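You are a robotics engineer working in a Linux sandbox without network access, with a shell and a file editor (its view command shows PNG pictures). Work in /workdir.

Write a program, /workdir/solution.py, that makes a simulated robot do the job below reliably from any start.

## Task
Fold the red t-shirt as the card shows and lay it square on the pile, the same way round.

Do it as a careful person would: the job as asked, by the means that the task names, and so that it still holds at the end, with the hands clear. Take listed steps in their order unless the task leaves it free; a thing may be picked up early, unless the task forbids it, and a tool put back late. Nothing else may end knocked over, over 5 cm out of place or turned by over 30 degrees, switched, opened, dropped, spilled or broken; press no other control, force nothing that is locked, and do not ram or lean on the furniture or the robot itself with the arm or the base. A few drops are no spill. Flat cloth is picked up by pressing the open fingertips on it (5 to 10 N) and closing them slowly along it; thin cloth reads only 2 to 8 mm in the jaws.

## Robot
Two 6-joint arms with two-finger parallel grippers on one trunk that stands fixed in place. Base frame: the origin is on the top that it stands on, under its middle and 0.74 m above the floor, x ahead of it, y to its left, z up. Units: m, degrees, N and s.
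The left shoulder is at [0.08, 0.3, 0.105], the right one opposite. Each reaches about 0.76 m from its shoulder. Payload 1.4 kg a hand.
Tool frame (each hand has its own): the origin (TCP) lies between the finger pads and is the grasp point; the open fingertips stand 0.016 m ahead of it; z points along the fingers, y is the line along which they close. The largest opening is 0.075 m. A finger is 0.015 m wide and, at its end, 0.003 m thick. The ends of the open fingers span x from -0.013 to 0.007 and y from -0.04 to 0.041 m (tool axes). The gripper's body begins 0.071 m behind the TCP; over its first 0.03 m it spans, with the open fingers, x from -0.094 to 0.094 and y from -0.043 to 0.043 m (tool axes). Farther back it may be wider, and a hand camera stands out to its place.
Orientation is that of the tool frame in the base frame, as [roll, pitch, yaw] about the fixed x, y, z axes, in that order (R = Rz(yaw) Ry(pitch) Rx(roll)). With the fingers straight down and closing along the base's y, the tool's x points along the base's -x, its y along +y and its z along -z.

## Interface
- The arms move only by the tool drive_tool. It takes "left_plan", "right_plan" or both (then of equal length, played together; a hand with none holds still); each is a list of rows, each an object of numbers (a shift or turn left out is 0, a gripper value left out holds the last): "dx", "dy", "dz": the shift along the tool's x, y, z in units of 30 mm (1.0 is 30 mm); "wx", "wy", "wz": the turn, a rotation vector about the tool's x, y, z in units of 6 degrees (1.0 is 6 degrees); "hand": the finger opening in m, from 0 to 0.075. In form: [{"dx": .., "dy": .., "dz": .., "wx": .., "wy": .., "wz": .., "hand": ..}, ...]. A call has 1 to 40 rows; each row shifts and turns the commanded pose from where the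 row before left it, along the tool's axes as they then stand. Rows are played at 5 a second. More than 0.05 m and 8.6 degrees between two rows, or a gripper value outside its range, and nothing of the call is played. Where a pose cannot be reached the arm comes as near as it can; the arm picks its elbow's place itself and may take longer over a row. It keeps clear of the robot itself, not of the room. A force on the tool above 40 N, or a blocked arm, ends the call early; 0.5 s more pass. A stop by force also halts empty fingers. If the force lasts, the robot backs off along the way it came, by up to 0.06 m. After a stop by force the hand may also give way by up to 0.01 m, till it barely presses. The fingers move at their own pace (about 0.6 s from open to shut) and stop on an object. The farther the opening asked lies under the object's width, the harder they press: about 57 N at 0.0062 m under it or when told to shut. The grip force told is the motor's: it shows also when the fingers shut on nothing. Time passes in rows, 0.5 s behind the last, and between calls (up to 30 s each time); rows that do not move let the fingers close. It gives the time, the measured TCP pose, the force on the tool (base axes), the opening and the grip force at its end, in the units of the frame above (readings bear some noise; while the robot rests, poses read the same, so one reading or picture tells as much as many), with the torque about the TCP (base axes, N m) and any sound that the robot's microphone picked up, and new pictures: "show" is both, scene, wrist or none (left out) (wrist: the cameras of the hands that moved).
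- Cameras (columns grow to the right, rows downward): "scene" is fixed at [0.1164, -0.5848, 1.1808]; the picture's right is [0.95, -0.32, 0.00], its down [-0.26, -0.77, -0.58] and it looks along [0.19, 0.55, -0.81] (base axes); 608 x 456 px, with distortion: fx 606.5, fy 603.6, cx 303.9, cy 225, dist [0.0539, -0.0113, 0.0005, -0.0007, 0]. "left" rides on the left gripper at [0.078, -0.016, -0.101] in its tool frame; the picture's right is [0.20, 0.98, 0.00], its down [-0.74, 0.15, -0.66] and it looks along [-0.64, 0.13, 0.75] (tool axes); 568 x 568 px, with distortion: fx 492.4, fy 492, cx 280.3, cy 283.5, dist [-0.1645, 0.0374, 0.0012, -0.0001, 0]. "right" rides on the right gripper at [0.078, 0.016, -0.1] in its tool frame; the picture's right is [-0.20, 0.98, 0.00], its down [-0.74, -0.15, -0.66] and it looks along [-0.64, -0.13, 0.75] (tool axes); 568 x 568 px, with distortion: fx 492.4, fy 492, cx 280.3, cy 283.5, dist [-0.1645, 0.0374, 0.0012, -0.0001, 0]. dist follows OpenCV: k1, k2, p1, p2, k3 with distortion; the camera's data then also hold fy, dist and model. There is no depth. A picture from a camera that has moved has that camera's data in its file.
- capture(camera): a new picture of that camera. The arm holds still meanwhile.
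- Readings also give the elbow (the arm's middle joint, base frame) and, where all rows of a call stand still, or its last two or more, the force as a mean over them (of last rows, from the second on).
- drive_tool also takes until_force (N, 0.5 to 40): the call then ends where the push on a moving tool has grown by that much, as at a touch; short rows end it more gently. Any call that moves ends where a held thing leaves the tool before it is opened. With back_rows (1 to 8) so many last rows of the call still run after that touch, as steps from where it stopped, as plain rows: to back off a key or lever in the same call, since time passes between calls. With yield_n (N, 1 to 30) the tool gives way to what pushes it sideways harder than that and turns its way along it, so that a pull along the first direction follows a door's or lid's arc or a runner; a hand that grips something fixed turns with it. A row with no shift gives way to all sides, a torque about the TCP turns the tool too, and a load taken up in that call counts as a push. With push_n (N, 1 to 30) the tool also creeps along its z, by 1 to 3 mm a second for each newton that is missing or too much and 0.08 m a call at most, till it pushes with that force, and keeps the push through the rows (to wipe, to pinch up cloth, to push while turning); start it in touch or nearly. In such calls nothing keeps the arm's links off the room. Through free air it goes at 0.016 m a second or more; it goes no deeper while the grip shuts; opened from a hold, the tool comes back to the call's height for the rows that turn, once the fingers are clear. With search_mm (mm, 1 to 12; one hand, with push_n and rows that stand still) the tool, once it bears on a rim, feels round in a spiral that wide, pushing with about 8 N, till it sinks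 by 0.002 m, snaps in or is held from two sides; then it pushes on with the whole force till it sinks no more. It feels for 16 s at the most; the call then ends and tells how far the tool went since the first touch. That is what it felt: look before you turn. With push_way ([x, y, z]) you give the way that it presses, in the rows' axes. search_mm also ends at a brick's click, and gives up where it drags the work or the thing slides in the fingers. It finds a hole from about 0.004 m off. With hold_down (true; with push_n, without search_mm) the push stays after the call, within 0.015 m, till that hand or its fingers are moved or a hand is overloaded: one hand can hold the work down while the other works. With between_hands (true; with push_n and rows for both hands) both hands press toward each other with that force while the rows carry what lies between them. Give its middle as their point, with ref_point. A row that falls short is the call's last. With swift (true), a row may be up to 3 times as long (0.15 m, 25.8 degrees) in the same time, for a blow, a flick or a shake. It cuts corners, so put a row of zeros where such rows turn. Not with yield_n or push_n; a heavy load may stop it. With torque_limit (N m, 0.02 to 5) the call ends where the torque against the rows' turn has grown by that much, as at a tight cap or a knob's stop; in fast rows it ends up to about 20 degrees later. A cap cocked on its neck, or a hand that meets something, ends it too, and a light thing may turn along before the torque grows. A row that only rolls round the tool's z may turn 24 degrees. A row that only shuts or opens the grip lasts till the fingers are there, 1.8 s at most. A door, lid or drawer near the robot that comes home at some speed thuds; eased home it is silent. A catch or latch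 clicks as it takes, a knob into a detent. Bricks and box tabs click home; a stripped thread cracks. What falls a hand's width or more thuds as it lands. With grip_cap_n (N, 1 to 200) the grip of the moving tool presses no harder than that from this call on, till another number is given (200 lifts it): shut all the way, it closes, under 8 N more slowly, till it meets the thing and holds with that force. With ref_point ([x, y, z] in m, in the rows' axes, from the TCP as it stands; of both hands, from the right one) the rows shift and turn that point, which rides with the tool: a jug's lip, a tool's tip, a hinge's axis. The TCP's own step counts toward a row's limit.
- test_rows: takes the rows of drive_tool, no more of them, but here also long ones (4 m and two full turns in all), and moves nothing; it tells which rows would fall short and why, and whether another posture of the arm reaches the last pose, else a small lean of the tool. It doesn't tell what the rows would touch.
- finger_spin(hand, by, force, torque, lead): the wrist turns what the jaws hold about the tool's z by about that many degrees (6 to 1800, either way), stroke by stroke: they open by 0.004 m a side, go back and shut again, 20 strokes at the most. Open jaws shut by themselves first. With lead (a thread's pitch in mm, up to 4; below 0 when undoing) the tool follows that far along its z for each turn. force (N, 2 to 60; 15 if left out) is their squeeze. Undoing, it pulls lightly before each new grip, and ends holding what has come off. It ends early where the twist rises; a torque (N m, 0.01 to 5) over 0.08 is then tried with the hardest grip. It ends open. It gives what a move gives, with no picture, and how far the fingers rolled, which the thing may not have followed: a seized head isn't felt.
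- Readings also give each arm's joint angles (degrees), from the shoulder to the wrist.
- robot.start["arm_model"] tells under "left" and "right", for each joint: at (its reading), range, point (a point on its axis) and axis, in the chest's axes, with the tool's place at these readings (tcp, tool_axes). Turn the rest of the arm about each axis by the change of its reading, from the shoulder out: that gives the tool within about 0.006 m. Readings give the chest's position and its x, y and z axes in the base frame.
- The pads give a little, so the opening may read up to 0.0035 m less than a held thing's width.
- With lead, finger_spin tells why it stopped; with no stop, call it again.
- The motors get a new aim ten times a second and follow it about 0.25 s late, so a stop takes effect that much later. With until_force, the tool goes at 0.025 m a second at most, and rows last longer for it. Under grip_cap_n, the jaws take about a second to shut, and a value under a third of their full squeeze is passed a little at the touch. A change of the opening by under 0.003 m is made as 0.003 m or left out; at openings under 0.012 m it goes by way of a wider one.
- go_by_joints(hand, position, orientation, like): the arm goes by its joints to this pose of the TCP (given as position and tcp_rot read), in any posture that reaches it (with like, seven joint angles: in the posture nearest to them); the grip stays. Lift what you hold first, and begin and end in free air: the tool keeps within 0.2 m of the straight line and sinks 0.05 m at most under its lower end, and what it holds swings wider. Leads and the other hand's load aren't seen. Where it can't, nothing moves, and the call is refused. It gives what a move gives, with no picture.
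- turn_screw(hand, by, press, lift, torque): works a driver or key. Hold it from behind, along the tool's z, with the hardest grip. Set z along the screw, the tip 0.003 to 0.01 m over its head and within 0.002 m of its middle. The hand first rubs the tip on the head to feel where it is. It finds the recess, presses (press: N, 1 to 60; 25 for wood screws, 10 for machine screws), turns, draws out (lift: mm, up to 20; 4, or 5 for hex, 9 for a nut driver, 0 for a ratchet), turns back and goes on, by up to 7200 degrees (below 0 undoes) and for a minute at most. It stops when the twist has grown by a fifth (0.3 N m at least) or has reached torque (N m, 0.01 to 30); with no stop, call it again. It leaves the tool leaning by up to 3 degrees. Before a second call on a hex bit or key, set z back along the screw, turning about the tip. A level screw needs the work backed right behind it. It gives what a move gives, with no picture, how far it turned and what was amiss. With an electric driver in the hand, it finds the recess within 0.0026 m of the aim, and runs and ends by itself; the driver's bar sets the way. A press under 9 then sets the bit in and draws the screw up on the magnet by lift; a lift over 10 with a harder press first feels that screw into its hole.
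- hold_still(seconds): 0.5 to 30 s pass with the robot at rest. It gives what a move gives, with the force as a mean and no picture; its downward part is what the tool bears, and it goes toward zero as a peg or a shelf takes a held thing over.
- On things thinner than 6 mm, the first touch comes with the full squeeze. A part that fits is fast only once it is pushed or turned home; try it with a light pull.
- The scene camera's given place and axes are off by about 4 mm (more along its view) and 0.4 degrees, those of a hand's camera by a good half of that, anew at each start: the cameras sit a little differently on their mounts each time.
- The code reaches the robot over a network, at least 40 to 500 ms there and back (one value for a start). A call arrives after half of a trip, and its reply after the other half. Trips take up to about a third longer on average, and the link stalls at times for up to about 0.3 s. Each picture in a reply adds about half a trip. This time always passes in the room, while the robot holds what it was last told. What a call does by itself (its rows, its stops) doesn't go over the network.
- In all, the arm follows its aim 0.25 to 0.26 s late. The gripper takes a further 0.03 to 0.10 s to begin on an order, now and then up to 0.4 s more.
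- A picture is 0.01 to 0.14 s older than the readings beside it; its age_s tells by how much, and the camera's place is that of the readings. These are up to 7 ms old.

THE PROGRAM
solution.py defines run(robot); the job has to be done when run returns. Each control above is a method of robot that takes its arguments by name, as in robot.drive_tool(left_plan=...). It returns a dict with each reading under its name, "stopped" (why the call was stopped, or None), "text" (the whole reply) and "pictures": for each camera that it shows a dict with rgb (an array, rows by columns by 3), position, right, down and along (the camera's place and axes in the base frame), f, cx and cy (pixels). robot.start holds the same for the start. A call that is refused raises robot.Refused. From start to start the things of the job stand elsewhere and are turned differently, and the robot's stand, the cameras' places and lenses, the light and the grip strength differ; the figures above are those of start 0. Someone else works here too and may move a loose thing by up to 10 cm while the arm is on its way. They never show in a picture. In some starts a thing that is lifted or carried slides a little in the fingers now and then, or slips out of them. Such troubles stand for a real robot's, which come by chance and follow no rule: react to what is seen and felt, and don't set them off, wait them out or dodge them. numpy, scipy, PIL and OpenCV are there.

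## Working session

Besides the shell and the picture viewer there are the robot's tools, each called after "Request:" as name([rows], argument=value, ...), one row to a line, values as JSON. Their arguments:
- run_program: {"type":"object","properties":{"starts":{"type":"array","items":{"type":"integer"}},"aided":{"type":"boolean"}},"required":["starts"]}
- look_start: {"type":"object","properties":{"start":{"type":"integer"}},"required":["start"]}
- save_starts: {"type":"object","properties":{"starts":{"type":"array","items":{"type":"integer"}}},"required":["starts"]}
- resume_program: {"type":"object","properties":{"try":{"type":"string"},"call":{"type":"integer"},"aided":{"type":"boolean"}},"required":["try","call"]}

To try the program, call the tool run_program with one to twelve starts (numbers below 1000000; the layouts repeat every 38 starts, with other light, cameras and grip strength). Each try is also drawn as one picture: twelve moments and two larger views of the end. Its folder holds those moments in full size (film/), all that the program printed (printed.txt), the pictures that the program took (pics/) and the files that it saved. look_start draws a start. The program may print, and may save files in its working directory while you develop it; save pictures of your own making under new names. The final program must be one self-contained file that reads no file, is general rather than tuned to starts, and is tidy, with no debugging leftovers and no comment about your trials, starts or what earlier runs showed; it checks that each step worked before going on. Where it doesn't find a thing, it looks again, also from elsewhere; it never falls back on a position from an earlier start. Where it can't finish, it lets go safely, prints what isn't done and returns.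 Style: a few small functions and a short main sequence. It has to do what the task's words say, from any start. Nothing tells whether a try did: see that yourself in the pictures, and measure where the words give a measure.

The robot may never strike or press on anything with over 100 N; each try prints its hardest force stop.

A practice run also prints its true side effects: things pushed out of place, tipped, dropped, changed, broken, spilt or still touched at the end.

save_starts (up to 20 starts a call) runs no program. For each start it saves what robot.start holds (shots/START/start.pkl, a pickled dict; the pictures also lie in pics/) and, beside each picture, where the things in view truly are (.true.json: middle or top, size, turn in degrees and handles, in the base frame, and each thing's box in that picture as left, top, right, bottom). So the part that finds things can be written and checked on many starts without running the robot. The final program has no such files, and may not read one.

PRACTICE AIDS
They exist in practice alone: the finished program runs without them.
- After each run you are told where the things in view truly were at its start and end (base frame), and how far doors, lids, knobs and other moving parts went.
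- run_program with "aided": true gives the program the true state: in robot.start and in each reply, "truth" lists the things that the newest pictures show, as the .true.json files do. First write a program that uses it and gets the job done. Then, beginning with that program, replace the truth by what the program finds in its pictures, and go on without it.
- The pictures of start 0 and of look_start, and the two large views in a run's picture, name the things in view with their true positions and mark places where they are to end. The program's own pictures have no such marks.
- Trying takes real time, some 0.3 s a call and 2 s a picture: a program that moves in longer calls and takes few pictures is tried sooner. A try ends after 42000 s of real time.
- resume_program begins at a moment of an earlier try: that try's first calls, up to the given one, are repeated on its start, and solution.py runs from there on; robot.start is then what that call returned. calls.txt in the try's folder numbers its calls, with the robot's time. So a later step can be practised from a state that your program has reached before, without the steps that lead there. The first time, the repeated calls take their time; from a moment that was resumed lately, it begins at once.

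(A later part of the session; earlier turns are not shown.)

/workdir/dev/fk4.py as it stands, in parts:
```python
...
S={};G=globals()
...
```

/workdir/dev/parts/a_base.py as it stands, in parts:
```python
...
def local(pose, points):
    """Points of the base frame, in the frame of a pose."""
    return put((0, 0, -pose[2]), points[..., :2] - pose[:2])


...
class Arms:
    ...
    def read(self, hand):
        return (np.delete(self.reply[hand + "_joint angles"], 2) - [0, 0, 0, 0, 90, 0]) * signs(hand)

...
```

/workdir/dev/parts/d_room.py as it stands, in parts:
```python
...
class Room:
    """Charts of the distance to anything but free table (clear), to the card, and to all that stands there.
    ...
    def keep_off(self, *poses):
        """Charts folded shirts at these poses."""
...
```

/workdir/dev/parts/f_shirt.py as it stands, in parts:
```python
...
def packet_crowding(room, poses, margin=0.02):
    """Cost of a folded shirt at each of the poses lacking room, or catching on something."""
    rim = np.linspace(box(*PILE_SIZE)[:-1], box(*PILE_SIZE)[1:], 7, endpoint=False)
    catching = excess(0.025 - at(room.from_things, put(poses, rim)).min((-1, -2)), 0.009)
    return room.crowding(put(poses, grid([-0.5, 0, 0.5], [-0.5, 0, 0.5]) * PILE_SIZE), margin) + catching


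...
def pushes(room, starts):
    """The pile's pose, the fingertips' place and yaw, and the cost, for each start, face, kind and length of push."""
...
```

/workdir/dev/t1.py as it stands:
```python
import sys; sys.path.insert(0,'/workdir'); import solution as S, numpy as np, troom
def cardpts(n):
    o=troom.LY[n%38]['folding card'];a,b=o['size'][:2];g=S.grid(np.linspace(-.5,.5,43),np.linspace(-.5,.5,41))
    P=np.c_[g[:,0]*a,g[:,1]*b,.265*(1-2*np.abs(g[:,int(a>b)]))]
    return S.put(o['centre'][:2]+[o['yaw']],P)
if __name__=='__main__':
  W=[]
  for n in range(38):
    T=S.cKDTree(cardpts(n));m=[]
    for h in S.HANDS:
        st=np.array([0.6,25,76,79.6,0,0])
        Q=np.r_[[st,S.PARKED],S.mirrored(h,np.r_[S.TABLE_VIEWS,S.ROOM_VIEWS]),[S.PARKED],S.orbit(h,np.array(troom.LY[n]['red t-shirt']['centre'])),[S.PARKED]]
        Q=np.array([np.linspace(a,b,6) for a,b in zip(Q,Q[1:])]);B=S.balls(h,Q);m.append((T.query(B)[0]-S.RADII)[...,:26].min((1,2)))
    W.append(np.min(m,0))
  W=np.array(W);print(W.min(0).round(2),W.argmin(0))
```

```bash
cd /workdir/dev; cat parts/f_shirt.py
```

```text
# ------------------------------------------------------------------------------------------- the shirt's shapes

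# Length, half the body's width, half the folded width, and how much cloth a pinch at an edge takes.
LENGTH, BODY, STRIP, BITE = 0.44, 0.155, 0.088, 0.022
# The width of the flap that a side fold makes at the hem, and how far above the hem that fold is pinched.
FLAP, HEM_GRIP = 0.068, 0.05
NECK = [(-0.05, -0.14), (-0.012, -0.058), (0, -0.05), (-0.008, 0), (0, 0.05), (-0.012, 0.058), (-0.05, 0.14)]
HALF_FOLDED = [(-0.19, -0.14), (-0.197, -0.18), (-0.115, -0.225), *NECK[:-1], (-0.03, STRIP),
               (-LENGTH, STRIP), (-LENGTH, -0.135), (-0.19, -0.14)]


def sided(outline, side):
    """An outline of a shirt whose left side (1) is folded in, for either side."""
    return (np.array(outline) * [1, side])[::side]


def end_of(depth, half_width):
    """The outline of a square end at the origin, with its two sides."""
    return [(depth, half_width), (0, half_width), (0, -half_width), (depth, -half_width)]


def shows_print(shirt):
    return shirt.holes.sum() * CELL ** 2 > 0.001


def hem_frame(shirt, depth):
    """The pose of the hem, if it shows with so much of both sides. No end that is near the print is the hem."""
    hem, miss = shirt.fit(end_of(depth, BODY))
    near_print = shows_print(shirt) and np.median(local(hem, CELLS[shirt.holes])[:, 0]) < 0.14
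    return hem if miss < 0.28 and not near_print else None


def hem_corners(shirt, trail):
    """The ends of the hem, if it shows as a square end, or as a straight edge from the corner that trailed."""
    hem = hem_frame(shirt, 0.11)
    if hem is not None:
        return put(hem, [(0, BODY), (0, -BODY)])
    points, _, angles = shirt.tips()
    for first in np.argsort(-dot(points, trail))[:int(trail.any())]:
        for other in points[np.maximum(angles, angles[first]) < 120]:
            edge = np.linspace(points[first], other, 12)
            if 0.2 < norm(edge[0] - other) < 0.28 and np.abs(shirt.inside(edge)).max() < 0.014:
                return edge[[0, -1]]
    return None


def flat_frame(shirt):
    """The pose of a shirt that lies spread out and where its hem ends, or None if it doesn't."""
    hem = hem_frame(shirt, 0.17)
    length = 0 if hem is None else shirt.extreme(hem, (1, 0), y=(-0.08, 0.08))[0]
    return (shifted(hem, length), -length) if 0.31 < length < 0.47 else None


def half_frame(shirt, side):
    """A half-folded shirt's pose, going by its folded edge, and how far its collar lies toward the open side."""
    pose, miss = shirt.fit(sided(HALF_FOLDED, side))
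    if miss > 0.6:
        raise Failed("the first side is not folded in straight")
    pose = shirt.fit(sided([(-0.04, STRIP), (-LENGTH, STRIP), (-LENGTH, 0)], side), pose, (0.02, 0.02, 5))[0]
    top = shirt.extreme(pose, (1, 0), y=(-0.08, 0.08))[0]
    collar = shirt.fit(sided(NECK[:-1], side), shifted(pose, top), (0.012, 0.035, 12))[0]
    return pose, -0.7 * side * local(pose, collar)[1]


def is_even(shirt, pose, side):
    """Whether a half-folded shirt has its full length, and a straight open side at about its due distance."""
    xs = np.linspace(0.03 - LENGTH, -0.25, 7)
    border = shirt.border(pose, -side, xs)
    line = np.polyval(np.polyfit(xs, border, 1), xs)
    return (shirt.extreme(pose, (1, 0), y=(-0.08, 0.08))[0] > -0.028 and np.abs(border - line).max() < 0.009
            and BODY - 0.042 < line.min() and line.max() < BODY + 0.025)


def packet_frame(shirt, angle):
    """Pose and size of a folded shirt whose collar points roughly along angle."""
    pose, size = np.r_[shirt.centre[:2], angle], PILE_SIZE
    for within in (30, 6):
        pose, miss = shirt.fit(box(*size), pose, (0.015, 0.015, within))
        low, high = np.percentile(local(pose, CELLS[shirt.mask])[:, :2], [2, 98], axis=0)
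        pose, size = shifted(pose, *(low + high) / 2), (high - low) / 0.96
    if miss > 0.8 or np.abs(size - PILE_SIZE).max() > 0.03 or beyond(pose, size, shirt.rim).max() > 0.025:
        raise Failed("the folded shirt is not square or not of the pile's size")
    return pose, size


def collar_marks(pile, pose):
    """How strongly dark seams show where the collar of a folded shirt at this pose would be."""
    patch, total = put(pose, grid(np.arange(0.04, 0.08, CELL), np.arange(-0.045, 0.045, CELL))), 0
    for view in pile.views:
        seams = np.abs(tints(view, 2)[2] - tints(view, 7)[2]) * view["unhidden"]
        total = total + at(from_above(view, np.dstack([seams, view["unhidden"]]), PILE_TOP), patch).sum(0)
    return total[0] / (total[1] + 1)


def pile_frame(pile):
    pose = pile.fit(PILE_OUTLINE)[0]
    pose = max(pose, shifted(pose, 0, 0, 180), key=lambda way: collar_marks(pile, way))
    pose, miss = pile.fit(PILE_OUTLINE, pose, (0.015, 0.015, 8))
    if miss > 0.5:
        raise Failed("the pile was not made out")
    return pose


# ------------------------------------------------------------------------------------------- where to work on it

PLACES = grid(np.arange(0.1, 0.56, 0.015), np.arange(-0.39, 0.4, 0.015), np.arange(-180, 180, 7.5))

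# The hands' way up from a packet's fold, and down onto the pile.
FLIP_GRIP = 0.068
FLIP_LIFT = np.array([[(x, y, z) for y in (FLIP_GRIP, -FLIP_GRIP)]
                      for x, z in ((-0.1, 0.006), (-0.068, 0.1), (-0.038, 0.25))])
FLIP_LAY = np.array([[(x, y, z + PILE_TOP) for y in (-FLIP_GRIP, FLIP_GRIP)] for x, z in (
    (0.145, 0.225), (0.118, 0.19), (0.08, 0.155), (0.02, 0.095), (-0.042, 0.035), (-0.085, 0.016))])

# Kinds of push on the pile (how far aslant it goes and how much it turns in a metre), and their lengths.
PUSHES, PUSH_LENGTHS = grid([0, -7, 7, -14, 14], [0, -55, 55, -110, 110]), np.arange(0, 0.26, 0.015)


def arc(start, end):
    """The way of points that are folded over from start to end."""
    t = np.linspace(0, np.pi, 7)[:, None, None]
    rise = 0.42 * norm(end - start)[:, None] * np.sin(t)
    return start + (end - start) * (t / (2 * np.pi) + (1 - np.cos(t)) / 4) + rise * UP


def laying(length, far):
    """Distance from its end point, and height, along the way of a hand that lays down a hanging cloth.

    The hand starts at far; if that is less than the cloth's length, the rest is laid as a pleat.
    """
    near = 0.18 + (length - far) / 2
    slope = [(far - share * length, (0.98 - 0.96 * share) * length) for share in (0.55, 0.72)]
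    if far < length:
        slope = [(near, length - 0.9 * (far - near)), (near - 0.02, 0.06)]
    between = ((far + slope[0][0]) / 2, (length + slope[0][1]) / 2 - 0.005)
    return np.array([(far, length + 0.06), (far, length - 0.015), between, *slope, (0.04, 0.03), (0, 0.007)])


def laying_back(end, length, far, width):
    """The (left, right) places of hands that lay a cloth down along -x."""
    return np.array([[(end + x, y, z) for y in (width / 2, -width / 2)] for x, z in laying(length, far)])


def laying_sideways(side):
    """The (left, right) places of hands that lay a shirt down by the line of its first fold."""
    way = laying(STRIP + 0.24, STRIP + 0.29)
    way[0, 1] -= 0.03
    ends = (-0.017 - BITE, HEM_GRIP - LENGTH)[::side]
    return np.array([[(x, side * (STRIP - y), z) for x in ends] for y, z in way])


def on_trunk(x, half_width):
    """For all places, the cost of a rectangle of cloth being near the trunk."""
    trunk = -dot(turn(UP, -PLACES[:, 2]), level(PLACES)[:, None])
    return excess(0.08 - norm(trunk - np.clip(trunk, (x[0], -half_width, 0), (x[1], half_width, 0))), 0.015)


def lay_cost(room, lay):
    """For all places, the rough cost of the hands' way while they lay the shirt down."""
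    way = np.r_[lay[1:], (lay[-4:-1] + lay[-3:]) / 2]
    return strain(put(PLACES, lay[[0, -3, -1]])) + room.brushing(put(PLACES, way)).sum((1, 2))


def cheapest(rough, exact, places=PLACES, tries=7):
    """The least cost of all places, and that place. The exact cost is added for those of least rough cost."""
    guess, found = rough.copy(), []
    for _ in range(tries):
        k = guess.argmin()
        extra = 0.5 * exact(places[k]).cost.sum()
        found.append((rough[k] + extra, k))
        apart = norm(wrap(places - places[k]) / np.resize([0.04, 0.04, 12], places.shape[1]))
        guess = np.maximum(guess, rough + extra * np.exp(-apart ** 2))
    return min(found)[0], places[min(found)[1]]


def plan_fold(room, tips, yaw, lean, spins=()):
    """The path of a fold. Where the hands come close, each pair of the given spins is tried to keep them apart."""
    pairs = [list(pair[:, None] + [0, 180]) for pair in grid(spins, spins)]
    return best_of(plan(room, HANDS, tips[:, left_first(tips)], yaw, lean, spins=pair) for pair in pairs or [None])


def plan_hang(room, grips, yaw, lay, slack=15, spins=None):
    """A path that lifts the shirt by its grips, spreads the hands above the start of lay, and goes along that."""
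    halfway = level(0.65 * grips + 0.35 * lay[0]) + lay[0, 0, 2] / 2 * UP
    loose = min(norm(grips[0] - grips[1]), norm(lay[0, 0] - lay[0, 1]))
    tips = np.r_[[grips], narrowed(np.array([halfway, lay[0]]), loose), lay]
    return plan(room, HANDS, tips, yaw + heading(tips) - heading(tips)[0], slack=slack, spins=spins)


def strip_place(room, side):
    """Where to lay the shirt with this side folded in, so that the other folds can be made there."""
    lay, outline = laying_sideways(side), along(sided(HALF_FOLDED, side), 0.11)[0]
    edge = np.array([(0.015 - LENGTH, -side * (BODY - 0.012), 0), (-0.125, -side * 0.225, 0)])
    hem = np.array([(0.012 - LENGTH, y, 0) for y in (0.063, -0.063)])
    second = arc(edge, edge * [1, -1, 1] - vec(0, 2 * side * STRIP))
    last = arc(hem, hem * [0, 1, 1] + (-0.03, 0, 0.018))
    rough = (2 * room.crowding(put(PLACES, outline), 0.02) + 6 * room.crowding(put(PLACES, edge), 0.04)
             + on_trunk((-LENGTH, 0), STRIP) + lay_cost(room, lay)
             + least_strain(put(PLACES, second[[0, -1]])) + 0.7 * least_strain(put(PLACES, last[::3])))
    return cheapest(rough, lambda place: plan_fold(room, put(place, last), place[2] + 90, 0.45), tries=14)


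def fold_line(hem, side, border=BODY, middle=-0.008):
    """The (left, right) ends of the fold that takes in a shirt's right side (side 1) or its left."""
    return np.array([(-0.03, -side * (middle + STRIP)), (hem, -side * (border - FLAP))])[::side]


def first_cost(room, ends):
    return 2 * strain(ends[..., None, :, :]) + room.crowding(ends, 0.06) + room.brushing(ends).sum(-1)


def flat_lay(room, grips, yaw):
    """The hands' way to lay the shirt flat by its hem, with a pleat where the table is short."""
    found = []
    for length in (0.41, 0.365, 0.32):
        lay = laying_back(BITE - length, LENGTH - BITE, length - BITE, 0.26)
        onward = [cost + first_cost(room, put(PLACES, fold_line(-length, side)))
                  for side, (cost, _) in room.strips.items()]
        rough = (lay_cost(room, lay) + on_trunk((-length, 0), BODY) + np.min(onward, 0)
                 + 0.5 * room.crowding(put(PLACES, [*NECK[::2], (-length, BODY), (-length, -BODY)]), 0.035)
                 + 0.1 * room.crowding(put(PLACES, [(-0.15, 0.22), (-0.15, -0.22)]), 0))
        cost, place = cheapest(rough, lambda place: plan_hang(room, grips, yaw, put(place, lay)))
        found.append((cost + excess(LENGTH - length, 0.05), put(place, lay)))
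    return min(found, key=lambda option: option[0])[1]


def open_lay(room, grips, yaw):
    """The hands' way to lay the shirt down by its cuffs, so that they can reach its hem afterwards."""
    lay, hem = laying_back(-0.28, 0.36, 0.37, 0.455), put(PLACES, [(0, BODY), (0, -BODY)])
    lay[-2:, :, 2] += 0.02
    body = put(PLACES, grid([0.07, -0.056, -0.14, -0.224], [-0.15, -0.05, 0.05, 0.15]))
    rough = (lay_cost(room, lay) + on_trunk((-0.28, 0), 0.22) + 0.5 * room.brushing(hem).sum(1)
             + room.crowding(hem, 0.07) + 2 * least_strain(hem[:, None]) + 3 * room.crowding(put(PLACES, lay[-1]), 0.05)
             + room.crowding(body, 0) + 8 * (room.distance(body) == 0).sum(1))
    return put(cheapest(rough, lambda place: plan_hang(room, grips, yaw, put(place, lay), 45))[1], lay)


def packet_crowding(room, poses, margin=0.02):
    """Cost of a folded shirt at each of the poses lacking room, or catching on something."""
    rim = np.linspace(box(*PILE_SIZE)[:-1], box(*PILE_SIZE)[1:], 7, endpoint=False)
    catching = excess(0.025 - at(room.from_things, put(poses, rim)).min((-1, -2)), 0.009)
    return room.crowding(put(poses, grid([-0.5, 0, 0.5], [-0.5, 0, 0.5]) * PILE_SIZE), margin) + catching


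def out_of_the_way(room):
    """The nearest place for the pile that leaves room to spread the shirt out."""
    places = room.pile + grid(np.arange(-20, 21), np.arange(-20, 21), [0]) * 0.02
    shift = norm(places - room.pile)
    cost = (packet_crowding(room, places, 0.04) + 20 * shift + 2 * (shift > 0)
            + excess(0.5 - norm(level(places) - vec(0.25)), 0.035)
            + np.min([stretch(hand, level(places)) for hand in HANDS], 0))
    return places[cost.argmin()]


def between_packets(a, b):
    """The least width of the lane between folded shirts at two poses."""
    lines = np.stack([a[:, 2], a[:, 2] + 90, b[:, 2], b[:, 2] + 90])
    halves = sum(np.abs(toward(lines - pose[:, 2])[..., :2]) @ PILE_SIZE / 2 for pose in (a, b))
    return (np.abs(dot(toward(lines), level(a - b))) - halves).max(0)


def turning_over(lift, lay):
    """The (left, right) way of hands that lift a packet, swing it round in front of the trunk and lay it down."""
    order = left_first(np.r_[lift, lay])
    ends = np.array([lift[-1], lay[0]])[:, order]
    angles, share = wrap(bearing(ends[:, 0] - ends[:, 1]) - 90) + 90, np.array([[1 / 3], [2 / 3]])
    middles = (1 - share) * ends[0].mean(0) + share * ends[1].mean(0)
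    spans = FLIP_GRIP * toward(angles[0] + share * (angles[1] - angles[0])) * [[1], [-1]]
    return np.r_[lift[:, order], middles[:, None] + spans, lay[:, order]]


def plan_flip(room, lift, lay):
    tips = turning_over(lift, lay)
    return plan(room, HANDS, tips, heading(tips), lean=1.0)


def flip_places(room, packet):
    """Where the packet and the pile are to lie, so that both hands can turn the one over onto the other."""
    room.keep_off()
    spots = np.r_[[packet], PLACES[::5]]
    docks = room.pile - grid(np.arange(-0.26, 0.45, 0.02), np.arange(-0.44, 0.45, 0.02), [0])
    spot_cost = packet_crowding(room, spots) + 3 * (spots != packet).any(1) + np.abs(wrap(spots - packet)[:, 2]) / 45
    home = room.pile if room.home is None else room.home
    dock_cost = packet_crowding(room, docks, 0.05) + 20 * np.abs(local(home, docks)).sum(1)
    options, rough = [], []
    for order in (1, -1):
        lifting = spot_cost + strain(put(spots, FLIP_LIFT[:, ::order]))
        landing = dock_cost + strain(put(docks, FLIP_LAY[:, ::order]))
        i, j = grid(np.argsort(lifting)[:1000], np.argsort(landing)[:100]).astype(int).T
        options.append(np.c_[spots[i], docks[j]])
        rough.append(lifting[i] + landing[j] + excess(0.04 - between_packets(spots[i], docks[j]), 0.012)
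                     + excess(0.04 - between_packets(spots[i], (docks[j] + room.pile) / 2), 0.012))
    best = cheapest(np.concatenate(rough), lambda o: plan_flip(room, put(o[:3], FLIP_LIFT), put(o[3:], FLIP_LAY)),
                    np.concatenate(options), 12)[1]
    room.keep_off(room.pile)
    return best[:3], best[3:]


def slide_way(room, start, goal):
    """Poses by which a packet gets to the goal without brushing anything."""
    change = np.r_[(goal - start)[:2], wrap(goal[2] - start[2])]
    vias = grid(np.arange(-0.16, 0.17, 0.02), np.arange(-0.16, 0.17, 0.02), [0, 0.5, 1])
    vias = np.c_[vias[:, :2] + change[:2] / 2, vias[:, 2] * change[2]][:, None]
    share = np.linspace(0, 1, 9)[1:, None]
    ways = start + np.concatenate([0 * vias, vias * share, vias + (change - vias) * share], 1)
    effort = ((np.diff(ways, axis=1) * [60, 60, 0.06]) ** 2).sum((1, 2))
    return ways[(packet_crowding(room, ways).sum(1) + effort).argmin(), ::2]


def plan_either(room, tips, yaw, lean, slack):
    """The path of whichever hand goes along tips better."""
    return best_of(plan(room, (hand,), tips[:, None], yaw[:, None], lean, slack) for hand in HANDS)


@dataclass
class Slide:
    """The fingertips' path, the pose to which it takes a folded shirt, their opening and their downward force."""
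    path: Path
    end: np.ndarray
    opening: float
    force: float


def plan_slide(room, start, goal):
    """The open fingertips take the packet along by its middle."""
    way = slide_way(room, start, goal)
    return Slide(plan_either(room, level(way), way[:, 2] + 90, 0, 90), goal, 0.075, 5)


def plan_tow(room, start, goal):
    """The shut fingertips draw the pile from ahead of its middle; where it has to turn to get by, they push it."""
    way = slide_way(room, start, np.r_[goal[:2], start[2]])
    crowding = packet_crowding(room, way)
    if crowding.max() > crowding[[0, -1]].max() + 8:
        return plan_push(room, start, goal)
    tips = level(way) + 0.06 * unit(level(goal - start)) + PILE_TOP * UP
    return Slide(plan_either(room, tips, way[:, 2], 0, 90), way[-1], 0, 6)


def pushes(room, starts):
    """The pile's pose, the fingertips' place and yaw, and the cost, for each start, face, kind and length of push."""
    face, depth = np.array([[0, 90, 180, 270], np.tile(PILE_SIZE, 2) / 2 + 0.01])[..., None, None]
    slant, bend = PUSHES.T[..., None]
    angle = starts[:, 2, None, None, None] + bend * PUSH_LENGTHS
    poses = put(starts, PUSH_LENGTHS[:, None] * toward(face + slant + bend * PUSH_LENGTHS / 2)) + angle[..., None] * UP
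    yaw, aside = angle + face, np.radians(depth * slant + 0.012 * bend)
    tips = (level(poses) + 0.011 * UP - (depth + 0.03 * (PUSH_LENGTHS == 0))[..., None] * toward(yaw)
            + np.clip(aside, -0.03, 0.03)[..., None] * toward(yaw - 90))
    axes = tool(yaw[:, :, :1, :, None, None] + [[0], [180]], np.outer([1, -1], [0, 20, 40]))
    hands = np.min([rated(room, hand, tips[:, :, :1, :, None, None], axes)[2] + [3, 1, 0] for hand in HANDS], -1)
    cost = 2 * np.maximum.accumulate(hands, -2).min((0, -1)) + (aside / 0.025) ** 4 + 3
    return poses, tips, yaw, cost + 2 * np.maximum.accumulate(packet_crowding(room, poses) + room.brushing(tips), -1)


def plan_push(room, start, goal):
    """The first of the pushes on the pile's lowest shirt that best take it to the goal, or None if none would help."""
    def amiss(poses):
        return excess(norm(level(goal - poses)), 0.012) + excess(np.abs(wrap(goal - poses)[..., 2]), 9)

    poses, tips, yaw, cost = pushes(room, start[None])
    ends, costs, firsts, best = poses.reshape(-1, 3), cost.ravel(), np.arange(cost.size), (amiss(start), 0)
    for _ in range(4):
        k = (costs + amiss(ends)).argmin()
        best = min(best, (costs[k] + amiss(ends[k]), firsts[k]))
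        order = np.argsort(costs + 100 * norm(level(goal - ends)) + (wrap(goal - ends)[:, 2] / 8) ** 2)
        kept = order[np.sort(np.unique(ends[order] // [0.025, 0.025, 10], axis=0, return_index=True)[1])[:30]]
        ends, _, _, further = pushes(room, ends[kept])
        ends, costs, firsts = ends.reshape(-1, 3), (costs[kept] + further.T).T.ravel(), firsts[kept].repeat(cost.size)
    *push, length = np.unravel_index(best[1], cost.shape)
    way = (*push, np.unique(np.linspace(0, length, 6).round().astype(int)))
    return Slide(plan_either(room, tips[way], yaw[way], -0.8, 0), poses[way][-1], 0.075, 0) if length else None
```

```bash
cd /workdir/dev; cat parts/g_moves.py; cat t58.py
```

```text
# ----------------------------------------------------------------------------------------------------- looking

def close_views(arms, room, target, count):
    hand = nearer_hand(target)
    return arms.tour(hand, view_postures(room, hand, target, count))


def wide_views(arms, postures):
    return [view for hand in HANDS for view in arms.tour(hand, mirrored(hand, postures))]


def find(arms, room, views, test, z):
    """The shape of a shirt, with more looks where the views miss it or cut it off."""
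    try:
        shape = Shape(views, test, z, doubt=0.1)
    except Failed:
        views = views + wide_views(arms, np.r_[TABLE_VIEWS, ROOM_VIEWS])
        shape = Shape(views, test, z, doubt=0.3)
    for _ in range(3):
        blind = shape.rim[at(depth_in(shape.unseen), shape.rim) > -0.008]
        if len(blind) < 3:
            break
        views = views + close_views(arms, room, blind[len(blind) // 2], 1)
        shape = Shape(views, test, z, doubt=0.1)
    return shape


def survey(arms, room, z=0.004):
    return find(arms, room, wide_views(arms, TABLE_VIEWS), is_red, z)


def inspect(arms, room, near, test, z):
    """The shape of a folded shirt, seen from right above it."""
    for _ in range(3):
        shape = find(arms, room, close_views(arms, room, vec(*near[:2], z), 3), test, z)
        if norm(shape.centre[:2] - near[:2]) < 0.05:
            break
        near = shape.centre
    return shape


def find_packet(arms, room, near, under=0.0):
    shirt = inspect(arms, room, near, is_red, under + 0.012)
    return shirt, *packet_frame(shirt, near[2])


def find_stack(arms, room, near):
    """The shirt on the pile, which has to cover the pile and show its front."""
    shirt, pose, size = find_packet(arms, room, near, PILE_TOP)
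    blue, other = votes(shirt.views, is_blue, PILE_TOP - 0.005)
    if (beyond(pose, size, CELLS[(blue > 1.5) & (other < 0.5)]) > 0.02).sum() * CELL ** 2 > 0.0001:
        raise Failed("the shirt does not lie square on the pile")
    red, other = votes(shirt.views, is_red, shirt.z)
    if ((other > red) & (beyond(pose, size, CELLS) < -0.02)).sum() * CELL ** 2 < 0.001:
        raise Failed("the shirt's front is not on top")
    return shirt, pose, size


def find_pile(arms, room, near):
    pile = inspect(arms, room, near, is_blue, 0.035)
    return pile, pile_frame(pile), PILE_SIZE


# ---------------------------------------------------------------------------------------------- handling cloth

def press_on(arms, shirt, path, opening, force):
    """Sets the open fingertips on the path's first point, unless the shirt has been moved."""
    if path.cost.max() > 150:
        raise Missed("the hands cannot make the next move")
    above = path.step(0, width=max(norm(path.tips[0, 0] - path.tips[0, -1]), 0.2))
    arms.travel({hand: arms.solve(hand, *goal) for hand, goal in above.goals.items()}, opening, show="wrist")
    if norm(shirt.centre - arms.room.doubted) > 0.005 and shirt.strayed(list(map(arms.view, path.hands))) > 0.2:
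        arms.room.doubted = shirt.centre
        raise Missed("the shirt seems to have been moved")
    try:
        arms.go(path.step(0), path.step(1, 0.03 * UP, speed=0.2), path.step(1, 0.002 * UP, rows=2),
                path.step(1, rows=1, press=force))
    except Failed as trouble:
        raise Missed(trouble) from None


def pinch(arms, shirt, path, opening=0.036, force=6):
    press_on(arms, shirt, path, opening, force)
    arms.go(Step(dict.fromkeys(path.hands), 0), path.step(1, 0.02 * UP, rows=2))
    if not all(map(arms.holds, path.hands)):
        raise Missed("the fingers shut on no cloth")


def carry(arms, path, first, last, speed):
    arms.go(*path.steps(first, last, speed))
    if not all(map(arms.holds, path.hands)):
        raise Failed("the cloth slipped out of the fingers")


def let_go(arms, path, opening=0.02):
    arms.go(Step(dict.fromkeys(path.hands), opening), path.step(-2, speed=0.08), path.step(-1))
    arms.trail = unit(level(path.tips[-4] - path.tips[-3]).mean(0))
    arms.park()


def tighten(arms, path, k, lag):
    """Draws the hands apart at a point of the path until the cloth holds them back; returns their distance."""
    for width in np.arange(arms.span() + lag, norm(path.tips[-3, 0] - path.tips[-3, 1]) + 0.095, lag):
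        arms.go(path.step(k, width=width, speed=0.2))
        if width - arms.span() > lag:
            break
    return arms.span()


def hang_and_lay(arms, room, shirt, grips, yaw, lay, opening=0.036, slack=15, lag=0.015):
    """Pinches the shirt at grips, lets it hang from a taut edge and lays it down along lay."""
    path = plan_hang(room, grips, yaw, lay, slack)
    pinch(arms, shirt, path, opening)
    carry(arms, path, 2, 4, 0.2)
    path = plan_hang(room, grips, yaw, narrowed(lay, tighten(arms, path, 3, lag) - 0.002), spins=path.spins)
    for first, last, speed in ((4, 5, 0.1), (5, 6, 0.1), (6, -2, 0.13)):
        carry(arms, path, first, last, speed)
    let_go(arms, path)


def fold_over(arms, room, shirt, points, inward, land, speed, lean, spins=()):
    """Pinches the shirt's edge near two points and folds it over; land tells where the held cloth goes."""
    edge = np.array([shirt.edge(point, inward) for point in points])
    tips = arc(edge + BITE * inward, land(edge + BITE * inward))
    tips[0] = edge + 0.01 * inward
    path = plan_fold(room, tips, bearing(inward) + 90, lean, spins)
    pinch(arms, shirt, path)
    carry(arms, path, 2, 5, speed)
    carry(arms, path, 5, -2, speed)
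    let_go(arms, path)


def heap_up(arms, room, shirt, cells, z):
    """Takes the shirt by one of the cells, at height z, and lets it down on the open table."""
    spot = room.open_spot()
    grip = level(cells[norm(cells - spot).argmin()])
    tips = np.array([grip, grip, (grip + spot) / 2, spot, spot]) + np.outer([z, 0.2, 0.33, 0.3, 0.04], UP)
    path = plan_either(room, tips, np.full(5, room.pile[2]), 0, 90)
    pinch(arms, shirt, path, 0.045)
    carry(arms, path, 2, -2, 0.15)
    let_go(arms, path, 0.04)


def slide(arms, path, force):
    """Takes the fingertips, which touch the packet or the pile, along a path that slides it over the table."""
    for k in range(2, len(path.tips) - 2):
        arms.go(path.step(k, speed=0.08, spin=40, press=force))
        lag = level(path.tips[k, 0] - arms.pose(path.hands[0])[0])
        if norm(lag) > 0.045:
            raise Missed("the fingertips have stuck")
    arms.go(path.step(-3, lag, speed=0.04, press=force), path.step(-2, speed=0.1), path.step(-1))
    arms.park()


def put_down(arms):
    """Lays whatever the hands hold up on free table, lets go and parks them."""
    lifted = [hand for hand in HANDS if arms.holds(hand) and arms.pose(hand)[0][2] > 0.05]
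    for z in (0.25, 0.04) if lifted else ():
        goals, arms.trail = dict.fromkeys(HANDS, PARKED), vec(0)
        for hand in lifted:
            spot = arms.room.open_spot() + vec(0, 0.12 * SIDE[hand] * (len(lifted) - 1), z)
            goals[hand] = spot, tool(bearing(spot - BASE[hand]))
        with suppress(Failed):
            arms.go(Step(goals, speed=0.15))
    poses = {hand: arms.pose(hand) for hand in HANDS}
    low = {hand: (level(tip) + HOVER * UP, axes) for hand, (tip, axes) in poses.items() if tip[2] < HOVER}
    with suppress(Failed):
        arms.go(Step(dict.fromkeys(HANDS), 0.04), Step(low, speed=0.15))
    with suppress(Failed):
        arms.park()


@contextmanager
def may_miss(arms):
    """Lets go after a missed hold, so that the step can be tried again."""
    try:
        yield
    except Missed as trouble:
        print("Looking again:", trouble)
        put_down(arms)


def persistent(step):
    """Repeats a step, which begins with a look, while it misses its hold."""
    def tries(arms, room, *known):
        for _ in range(3):
            with may_miss(arms):
                return step(arms, room, *known)
        raise Failed("the fingers got no hold of the shirt")
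    return tries


import sys;A=sys.argv[1:];sys.argv=sys.argv[:1]
exec(open('fk4.py').read().split('ims=[];lab=[]')[0])
rng=np.random.default_rng(1);ims=[];lab=[]
for n in map(int,A):
    t=troom.LY[n];b=t['folded blue t-shirt'];S.update(n=n,pile=np.r_[b['centre'][:2],b['yaw']+90]);room=Room(0,0,0);room.keep_off();g=room.pile;S['txt']=''
    p=np.r_[(.3,-.15) if g[1]<0 else (.41,.14),g[2]];o='';c=time.process_time();W=[p];T=[]
    for i in range(9):
        if norm(level(p-g))<.015 and abs(wrap(p-g)[2])<12: break
        m=plan_push(room,p,g)
        if m is None: break
        d=norm(level(m.end-p));p=m.end+rng.normal(size=3)*[.004+.03*d,.004+.03*d,1.5+20*d];o+=' %d(%d)'%(d*100,m.path.cost.sum());W.append(p);T.append(m.path.tips[1:-2,0])
    print(n,o,'end %d %d cpu %.0f'%(1e3*norm(level(p-g)),wrap(p-g)[2],time.process_time()-c))
    im=np.dstack([90*room.free+40]*3).astype(np.uint8);im[...,2]=np.clip(im[...,2]+room.fixed*600,0,255);ims.append(paint(im,[put(q,box(*PILE_SIZE)) for q in W]+T,crop=(.75,-.02,.7,-.1) if g[1]>0 else (.75,-.02,.05,-.75),scale=.8));lab.append(str(n))
mont(ims,5,'/workdir/tmp/t%s.png'%os.environ.get('K',''),lab)
```

```bash
cd /workdir/dev; cat fk4.py; cat all4.sh; cat x_log.py x_full.py | head -150
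```

```text
# dry run of the parts with ideal silhouettes: python3 fk4.py layouts...
exec(open("/workdir/dev/ld.py").read())
import fake as F0,os
from t1 import cardpts
S={};G=globals()
def poly_mask(P):
    m=np.zeros(CELLS.shape[:2],np.uint8);cv2.fillPoly(m,[((CORNER-np.asarray(P)[:,1::-1])/CELL).round().astype(np.int32)],1);return m>0
def votes(views,test,z):
    m=poly_mask(S['poly'] if test is is_red else put(S['pile'],PILE_OUTLINE))
    if test is is_red and S.get('up'): c=np.mean(S['poly'],0);m&=norm(level(CELLS-c))>.025
    return 3.*m,3.*~m
def collar_marks(pile,pose): return -abs(wrap(pose[2]-S['pile'][2]))
def calibrate(arms): return [],[]
def true_init(s,views,pairs,home):
    n=S['n'];t=troom.LY[n];X,Y=CELLS[...,0],CELLS[...,1];off=((X-Y)/2**.5>troom.ED[n][1]) if n in troom.ED else (X<-.05)|(X>.66)
    o=t['wash basket'] if 'wash basket' in t else None;basket=poly_mask(put(o['centre'][:2]+[o['yaw']],box(*o['size'][:2]))) if o else off&False
    card=card_heights(cardpts(n));robot=(np.hypot(X,Y)<.05)|((X<.1)&(np.abs(np.abs(Y)-.3)<.1))
    s.free=~off&~basket&(card==0)&~robot;s.fixed=np.maximum(card,LOW_THING*basket);s.from_card=-depth_in(card>0);s.pile,s.home,s.doubted=S['pile'],None,vec(0);s.keep_off(s.pile);S['room']=s
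Room.__init__=true_init
HALF=np.array(NECK[3:]+[(-.11,.24),(-.192,.195),(-.185,BODY),(-.42,BODY)]);TEE=np.r_[HALF,HALF[:0:-1]*[1,-1]]
def hook(name,f):
    g=G[name]
    def w(*a,**k): r=g(*a,**k);f(r,a);S['polys'].append(S['poly']);return r
    G[name]=w
def frame_of(r): r=S['path'].tips[-3];return np.r_[r.mean(0)[:2],bearing(r[0]-r[1])-90]
def s1(r,a): S['poly']=put(frame_of(r),[(.28,.155),(.1,.155),(0,.22),(0,-.22),(.1,-.155),(.28,-.155)])
def s2(r,a): T=TEE.copy();T[T[:,0]<-.4,0]=-S['L'];S['poly']=put(shifted(frame_of(r),S['L']-BITE),T);S['up']=S['flip'];S['txt']+=' L%.2f'%S['L']
_fl=flat_lay
def flat_lay(*a): l=_fl(*a);S['L']=norm(level(l[0]-l[-1]))[0]+BITE;return l
def s3(r,a): S['poly']=put(a[1].strips[a[-1]][1],sided(HALF_FOLDED,a[-1]));S['up']=not S['up']
def s4(r,a): S['poly']=put(shifted(r,-.22),box(.44,.19))
def s5(r,a): S['late']=1;S['poly']=put(r,box(.22,.18))
def s6(r,a):
    e=S['end']
    if S['what']=='slide': S['poly']=put(e,box(.22,.18))
    else:
        S['pile']=e
        if S['what']=='push': S['poly']=put(e,box(.22,.18))
        else: S['txt']+='T%.2f'%norm((e-S['room'].home)[:2])
def s7(r,a): S['poly']=put(S['pile'],box(.22,.18));S['up']=True;S['txt']+='F'
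for k,f in zip('lay_by_corners lay_by_hem lay_over fold_second_side fold_hem slide turn_over'.split(),(s1,s2,s3,s4,s5,s6,s7)): hook(k,f)
def _pl(name):
    g=G['plan_'+name]
    def w(*a): r=g(*a);S['end']=r and r.end;S['what']=name;S['txt']+=' p'*bool(r and not r.force);return r
    G['plan_'+name]=w;return w
[_pl(k) for k in ('slide','tow','push')]
def pat_smooth(*a): pass
_so=spread_out
def spread_out(*a): S['what']='';return _so(*a)
ATTEMPTS=1
def tighten(arms,path,k,lag): w=norm(path.tips[4,0]-path.tips[4,1])+.016;arms.go(path.step(k,width=w));return w
_press=press_on
def press_on(arms,shirt,path,*a): S['path']=path;S['txt']+=' %d'%path.cost.sum();os.environ.get('V') and path.cost.sum()>30 and print(path.hands,path.cost.round(),path.tips[[1,-3]].round(2).tolist(),[(joints_for(h,path.tips[1,i],path.axes[1,i])[0].round(),own_gap(balls(h,joints_for(h,path.tips[1,i],path.axes[1,i])[0])).round(3)) for i,h in enumerate(path.hands)]);_press(arms,shirt,path,*a)
Arms.holds=lambda s,h:s.reply[h+'_opening']<.001
class Fake(F0.Fake):
    def drive_tool(s,left_plan=None,right_plan=None,swift=False,show='none'):
        P={h+'_plan':p for h,p in zip(HANDS,(left_plan,right_plan)) if p};f=sys._getframe(3);f=f.f_back if f.f_code.co_name=='travel' else f;tag=f.f_code.co_name+'<'+f.f_back.f_code.co_name
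        for i in range(len(list(P.values())[0])):
            r=F0.Fake.drive_tool(s,**{k:p[i:i+1] for k,p in P.items()},swift=swift,show=show);s.t-=.7
            if 'room' in S:
                B={h:balls(h,s_q(s,h)) for h in HANDS};worse=lambda k,d:d<-.004 and S['bad'].__setitem__(k,min(d,S['bad'].get(k,0)))
                w='%d:%s%s'%(len(S['polys']),f.f_code.co_name[:5],'H'*(show=='wrist' and f.f_code.co_name=='press_on') or (f.f_locals.get('first','')))
                worse('ARMS'+w,gap(*B.values())-.009);os.environ.get('G') and gap(*B.values())<.03 and print(w,int(1e3*gap(*B.values())),end=', ');worse('LIM'+w,-.01*('LIMIT' in r['text']))
                for h in HANDS:
                    not S.get('late') and S['polys'] and f.f_code.co_name!='slide' and S.get('what')!='tow' and worse('TIP'+h[0]+w,S['room'].distance(s.p[h][0]+s.p[h][1]@TIP)-.026);worse('ROOM'+h[0]+w,S['room'].clearance(B[h]));worse('SELF'+h[0]+w,own_gap(B[h]))
                    if f.f_code.co_name in('park','tour') or w[-1]=='H': worse('LOW'+h[0]+w,(s.p[h][0]+s.p[h][1]@TIP)[2]-.08)
        s.t+=.7;s.calls=getattr(s,'calls',0)+1;return {**r,'text':''}
def s_q(s,h): p,R=s.p[h];return joints_for(h,p+R@TIP,R)[0]
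ims=[];lab=[]
for a in sys.argv[1:]:
    n=int(a.rstrip('f'));t=troom.LY[n];b=t['folded blue t-shirt'];r=t['red t-shirt'];S.clear();g=np.r_[r['centre'][:2],bearing(np.array(r['neck'])-r['centre'])]
    S.update(n=n,flip=a[-1]=='f',pile=np.r_[b['centre'][:2],b['yaw']+90],txt='',bad={},polys=[],poly=put(g,[(.12,.01),(.11,.03),(.06,.05),(0,.09),(-.06,.08),(-.11,.045),(-.085,.02),(-.085,-.04),(-.03,-.085),(0,-.08),(.02,-.11),(.05,-.08),(.06,-.03),(.12,-.02)]))
    R=Fake(n);c=time.process_time();print('==',a,end=' ');run(R);print('   t %.0f calls %d cpu %.0f'%(R.t,R.calls,time.process_time()-c),S['txt']+' end %d %d'%(1e3*norm(level(S['pile']-np.r_[b['centre'][:2],0])),wrap(S['pile'][2]-b['yaw']-90)),*['%s %d'%(k,v*1e3) for k,v in S['bad'].items()],sep=' | ')
    room=S['room'];im=np.dstack([90*room.free+40]*3).astype(np.uint8);im[...,2]=np.clip(im[...,2]+room.fixed*600,0,255)
    ims.append(paint(im,[np.r_[p,p[:1]] for p in S['polys']],crop=(.75,-.02,.7,-.3) if S['pile'][1]>0 else (.75,-.02,.3,-.7),scale=.7));lab.append(a)
mont(ims,5,'/workdir/tmp/t%s.png'%os.environ.get('K',''),lab)
export OMP_NUM_THREADS=1 OPENBLAS_NUM_THREADS=1
(K=2 python3 fk4.py ${1:-0 1 2 3 5 7 8 13 14 15 16 17 18 22 23 24 27 29 30 32 36 37} > /tmp/a.txt 2>&1 &  python3 fk4.py ${2:-4 9 20 33 28 6 31 10 25 12 19 21 11f 26f 34f} > /tmp/b.txt 2>&1; wait); cat /tmp/a.txt /tmp/b.txt | sed 's/The shirt is folded and lies on the pile.//; s/t [0-9]* calls [0-9]* cpu [0-9]* |//; s/aside //' | paste - - | tr -s ' \t' ' ' | cut -c1-220
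def _who(k=2):
    f = _sys._getframe(k)
    while f.f_code.co_name.startswith(('<', '_')): f = f.f_back
    return f.f_code.co_name
def _watch(owner, name, tell):
    inner = owner[name] if isinstance(owner, dict) else getattr(owner, name)
    def _outer(*a, **k):
        try: r = inner(*a, **k)
        except Failed as e:
            note('   ', name + '<' + _who(), 'FAILED', str(e)); raise
        note('   ', name + '<' + _who(), *tell(r, *a, **k)); return r
    owner.__setitem__(name, _outer) if isinstance(owner, dict) else setattr(owner, name, _outer)
_G = globals()
_watch(Shape, 'fit', lambda r, *a, **k: r)
_watch(Shape, 'strayed', lambda r, *a: [r])
_watch(_G, 'tighten', lambda r, *a: [r])
_watch(_G, 'packet_frame', lambda r, s, *a: [*r, 'out', beyond(*r, s.rim).max()])
_watch(_G, 'shows_print', lambda r, s: [r, int(s.holes.sum())])
_watch(_G, 'strip_place', lambda r, *a: r)
_watch(_G, 'out_of_the_way', lambda r, *a: [r])
_watch(_G, 'flip_places', lambda r, *a: r)
_watch(_G, 'pile_frame', lambda r, *a: [r])
_watch(_G, 'half_frame', lambda r, s, side: ['side', side, 'off', r[1], 'even', is_even(s, r[0], side), s.border(r[0], -side, np.linspace(0.03 - LENGTH, -0.22, 7))])
_watch(_G, 'hem_corners', lambda r, *a: [r])
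_watch(_G, 'plan_push', lambda r, room, a, b: [a, b, r and r.end])
_watch(_G, 'flat_frame', lambda r, s: r or [None])
_watch(_G, 'relief', lambda r, *a: [np.percentile(r[0][r[1] > .2] - PILE_TOP, [10, 50, 90, 99])])
_press_on = press_on
def press_on(arms, shirt, path, *a):
    note('    path', _who(), np.round(path.cost).astype(int).tolist(), 'spins', [int(s[0]) for s in path.spins], 'cpu %.0f rss %d' % (_time.process_time(), __import__('resource').getrusage(0).ru_maxrss // 1024))
    _STATE.setdefault('paths', []).append(dict(n=arms.robot.n, tips=path.tips, hands=path.hands, rim=shirt.rim)); save()
    return _press_on(arms, shirt, path, *a)
_Room = Room.__init__
def _room(s, *a, **k): _Room(s, *a, **k); _STATE['room'] = dict(free=s.free, fixed=s.fixed.astype(np.float32), from_card=s.from_card, home=None)
Room.__init__ = _room
_run = run
_T0 = _time.time(); _LIMIT = 55; _fas = fold_and_stack
class _Late(Exception): pass
def fold_and_stack(arms):
    if _time.time() - _T0 > 60 * _LIMIT: raise _Late
    note('=== ATTEMPT at min %.0f' % ((_time.time() - _T0) / 60))
    try: return _fas(arms)
    except Failed as e: note('=== FAILED', str(e)); raise
def run(robot):
    _STATE['scene'] = ('carry', 'pinch', 'park', 'slide')
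    try: _run(robot)
    except _Late: print('late')
    except Exception: _tb.print_exc(limit=-3, file=_sys.stdout)
    finally: save()
```

```bash
cd /workdir/dev; (timeout 550 python t58.py 3 5 16 &  K=2 timeout 550 python t58.py 2 21 20; wait)
```

```text
3  19(2) 13(1) end 28 29 cpu 3
5  25(1) end 50 30 cpu 2
16  25(4) 3(1) end 36 27 cpu 2
2  10(2) 1(0) 1(0) 21(10) 3(2) end 9 -12 cpu 5
21  25(2) 8(1) end 11 -1 cpu 2
20  22(4) 19(2) 3(0) end 21 5 cpu 3
```

View /workdir/tmp/t.png

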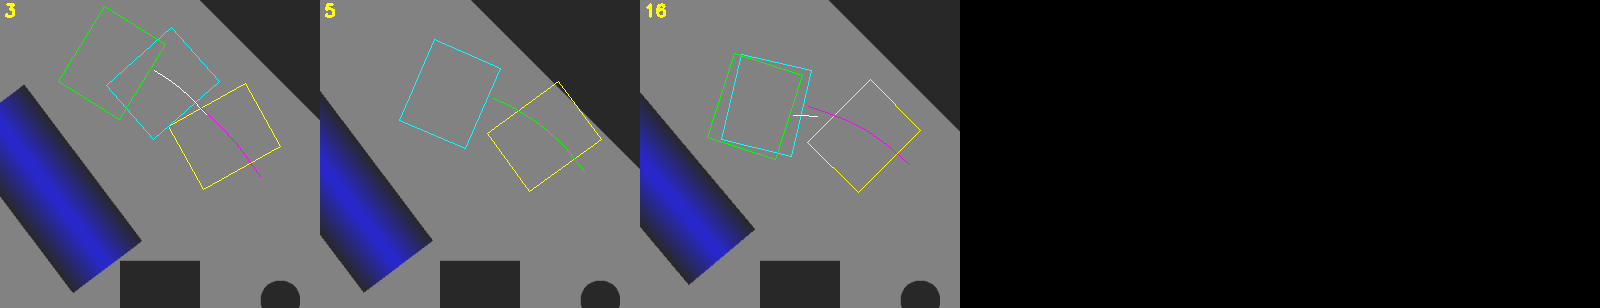

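```bash
cd /workdir/dev; cat > t59.py <<'E'
import sys;A=sys.argv[1:];sys.argv=sys.argv[:1]
exec(open('fk4.py').read().split('ims=[];lab=[]')[0])
np.set_printoptions(linewidth=200,suppress=True,precision=2)
for n in map(int,A):
    t=troom.LY[n];b=t['folded blue t-shirt'];S.update(n=n,pile=np.r_[b['centre'][:2],b['yaw']+90]);room=Room(0,0,0);room.keep_off();g=room.pile;S['txt']=''
    p=np.r_[(.3,-.15) if g[1]<0 else (.41,.14),g[2]]
    print(n,g,local(g,p),'crowd at home',packet_crowding(room,g[None]))
    poses,tips,yaw,cost=pushes(room,p[None])
    print(cost[0,:,0,::2].round())
E
python t59.py 3 5 16
```

```text
3 [  0.57   0.44 119.  ] [-0.18  0.28  0.  ] crowd at home [0.]
[[ 82.  82.  82.  82.  82.  82.  83. 179. 730.]
 [ 30.  30.  30.  30.  30.  30.  30.  30.  30.]
 [  5.   5.   6.  11.  27.  59. 103. 142. 174.]
 [  5.   5.   5.   5.   5.   5.   5.   5.   6.]]
5 [  0.47   0.38 126.  ] [-0.16  0.19  0.  ] crowd at home [0.]
[[357. 357. 357. 357. 357. 357. 357. 357. 357.]
 [ 14.  14.  14.  14.  14.  14.  14.  14.  14.]
 [  9.  27.  62. 113. 152. 175. 215. 266. 296.]
 [  9.  11.  13.  16.  19.  22.  26.  30.  35.]]
16 [  0.45   0.42 135.  ] [-0.17  0.22  0.  ] crowd at home [0.]
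[[756. 756. 756. 756. 756. 756. 756. 756. 807.]
 [  9.   9.   9.   9.   9.   9.   9.   9.   9.]
 [  5.   5.   7.  23.  53. 104. 148. 169. 208.]
 [  5.   5.   5.   5.   5.   5.   5.   5.   5.]]
```

```bash
cd /workdir/dev; timeout 570 bash all4.sh "3 5 16 2 0 7 8 13 14 15" "21 20 9 35 4 33 28 6 31 10"
```

```text
== 3 Letting go: the pile is not back in its place Not done: the shirt does not lie neatly folded on the pile.
Letting go: the shirt would not come off the pile Not done: the pile is not back in its place.
 11 11 L0.41 9 8 1 11 0 2T0.38 59F p 2 p 2 61 61 61 61 end 52 33 | ROOMl8:press -6 | ROOMl8:pinch -6 == 5 
 2T0.04 13 16 L0.41 9 10 1 41 0 0T0.22 87F p 2 end 25 23 | ROOMl9:press -16 | ROOMl9:pinch -16 == 16 Letting go: the pile is not back in its place
Not done: the shirt does not lie neatly folded on the pile. Letting go: the shirt would not come off the pile
Not done: the pile is not back in its place. 10 11 L0.41 9 8 1 11 0 1T0.24 57F p 1 61 61 61 61 end 95 26
== 2 Letting go: the pile is not back in its place Not done: the shirt does not lie neatly folded on the pile.
Letting go: the shirt would not come off the pile Not done: the pile is not back in its place.
 7 9 L0.41 19 19 1 26 0 1T0.34 65F p 1 p 1 p 0 62 62 62 62 end 50 27 | SELFl5:pressH -7 | ROOMl8:press -6 | ROOMl8:pinch -6 == 0 
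 3T0.09 8 12 L0.41 19 19 1 22 0 0T0.15 57F p 3 end 2 0 | SELFl6:pressH -6 == 7 
 24 9 L0.41 14 13 1 14 0 4T0.23 57F p 2 end 10 0 == 8 
 6T0.08 15 12 L0.41 13 12 1 13 0 1T0.16 57F p 1 end 5 0 == 13 
 8 11 L0.41 11 10 1 13 0 1T0.33 63F p 2 p 2 end 33 13 == 14 
 9T0.09 13 11 L0.41 20 20 1 32 0 0T0.13 56F p 2 end 7 0 | SELFl6:pressH -8 == 15 
 9T0.08 12 11 L0.41 13 12 1 14 0 1T0.17 57F p 2 end 5 0 == 21 
 3T0.06 7 11 L0.41 6 4 1 12 0 0T0.30 56F p 1 p 1 end 1 0 == 20 
 16 21 L0.41 4 4 1 23 0 1T0.34 65F p 3 p 1 end 5 3 == 9 
 4T0.08 33 21 L0.41 17 17 1 28 0 0T0.33 62F p 1 p 2 end 5 0 == 35 
 16 11 L0.41 14 12 1 14 0 3T0.26 56F p 2 end 7 0 == 4 
 83 17 L0.41 161 210 1 85 0 0T0.21 60F p 3 p 8 p 2 end 18 -8 | SELFr2:let_g -4 | SELFr3:carry6 -7 | SELFr3:let_g -10 == 33 
 13 20 L0.37 5 5 1 56 0 0T0.20 56F p 2 end 4 0 | SELFl1:carry6 -8 == 28 
 2T0.18 16 11 L0.41 19 20 1 32 0 0T0.06 58F p 2 end 9 -3 | SELFl6:pressH -7 == 6 
 4T0.19 12 12 L0.41 19 19 1 22 0 0T0.13 63F p 2 end 16 7 | SELFl6:pressH -7 == 31 
 5T0.15 20 9 L0.41 22 22 1 33 0 0T0.16 62F p 1 end 12 0 | SELFl6:pressH -7 == 10 
 4T0.15 12 11 L0.41 7 6 1 17 0 0T0.06 56F p 1 end 8 -3 
```

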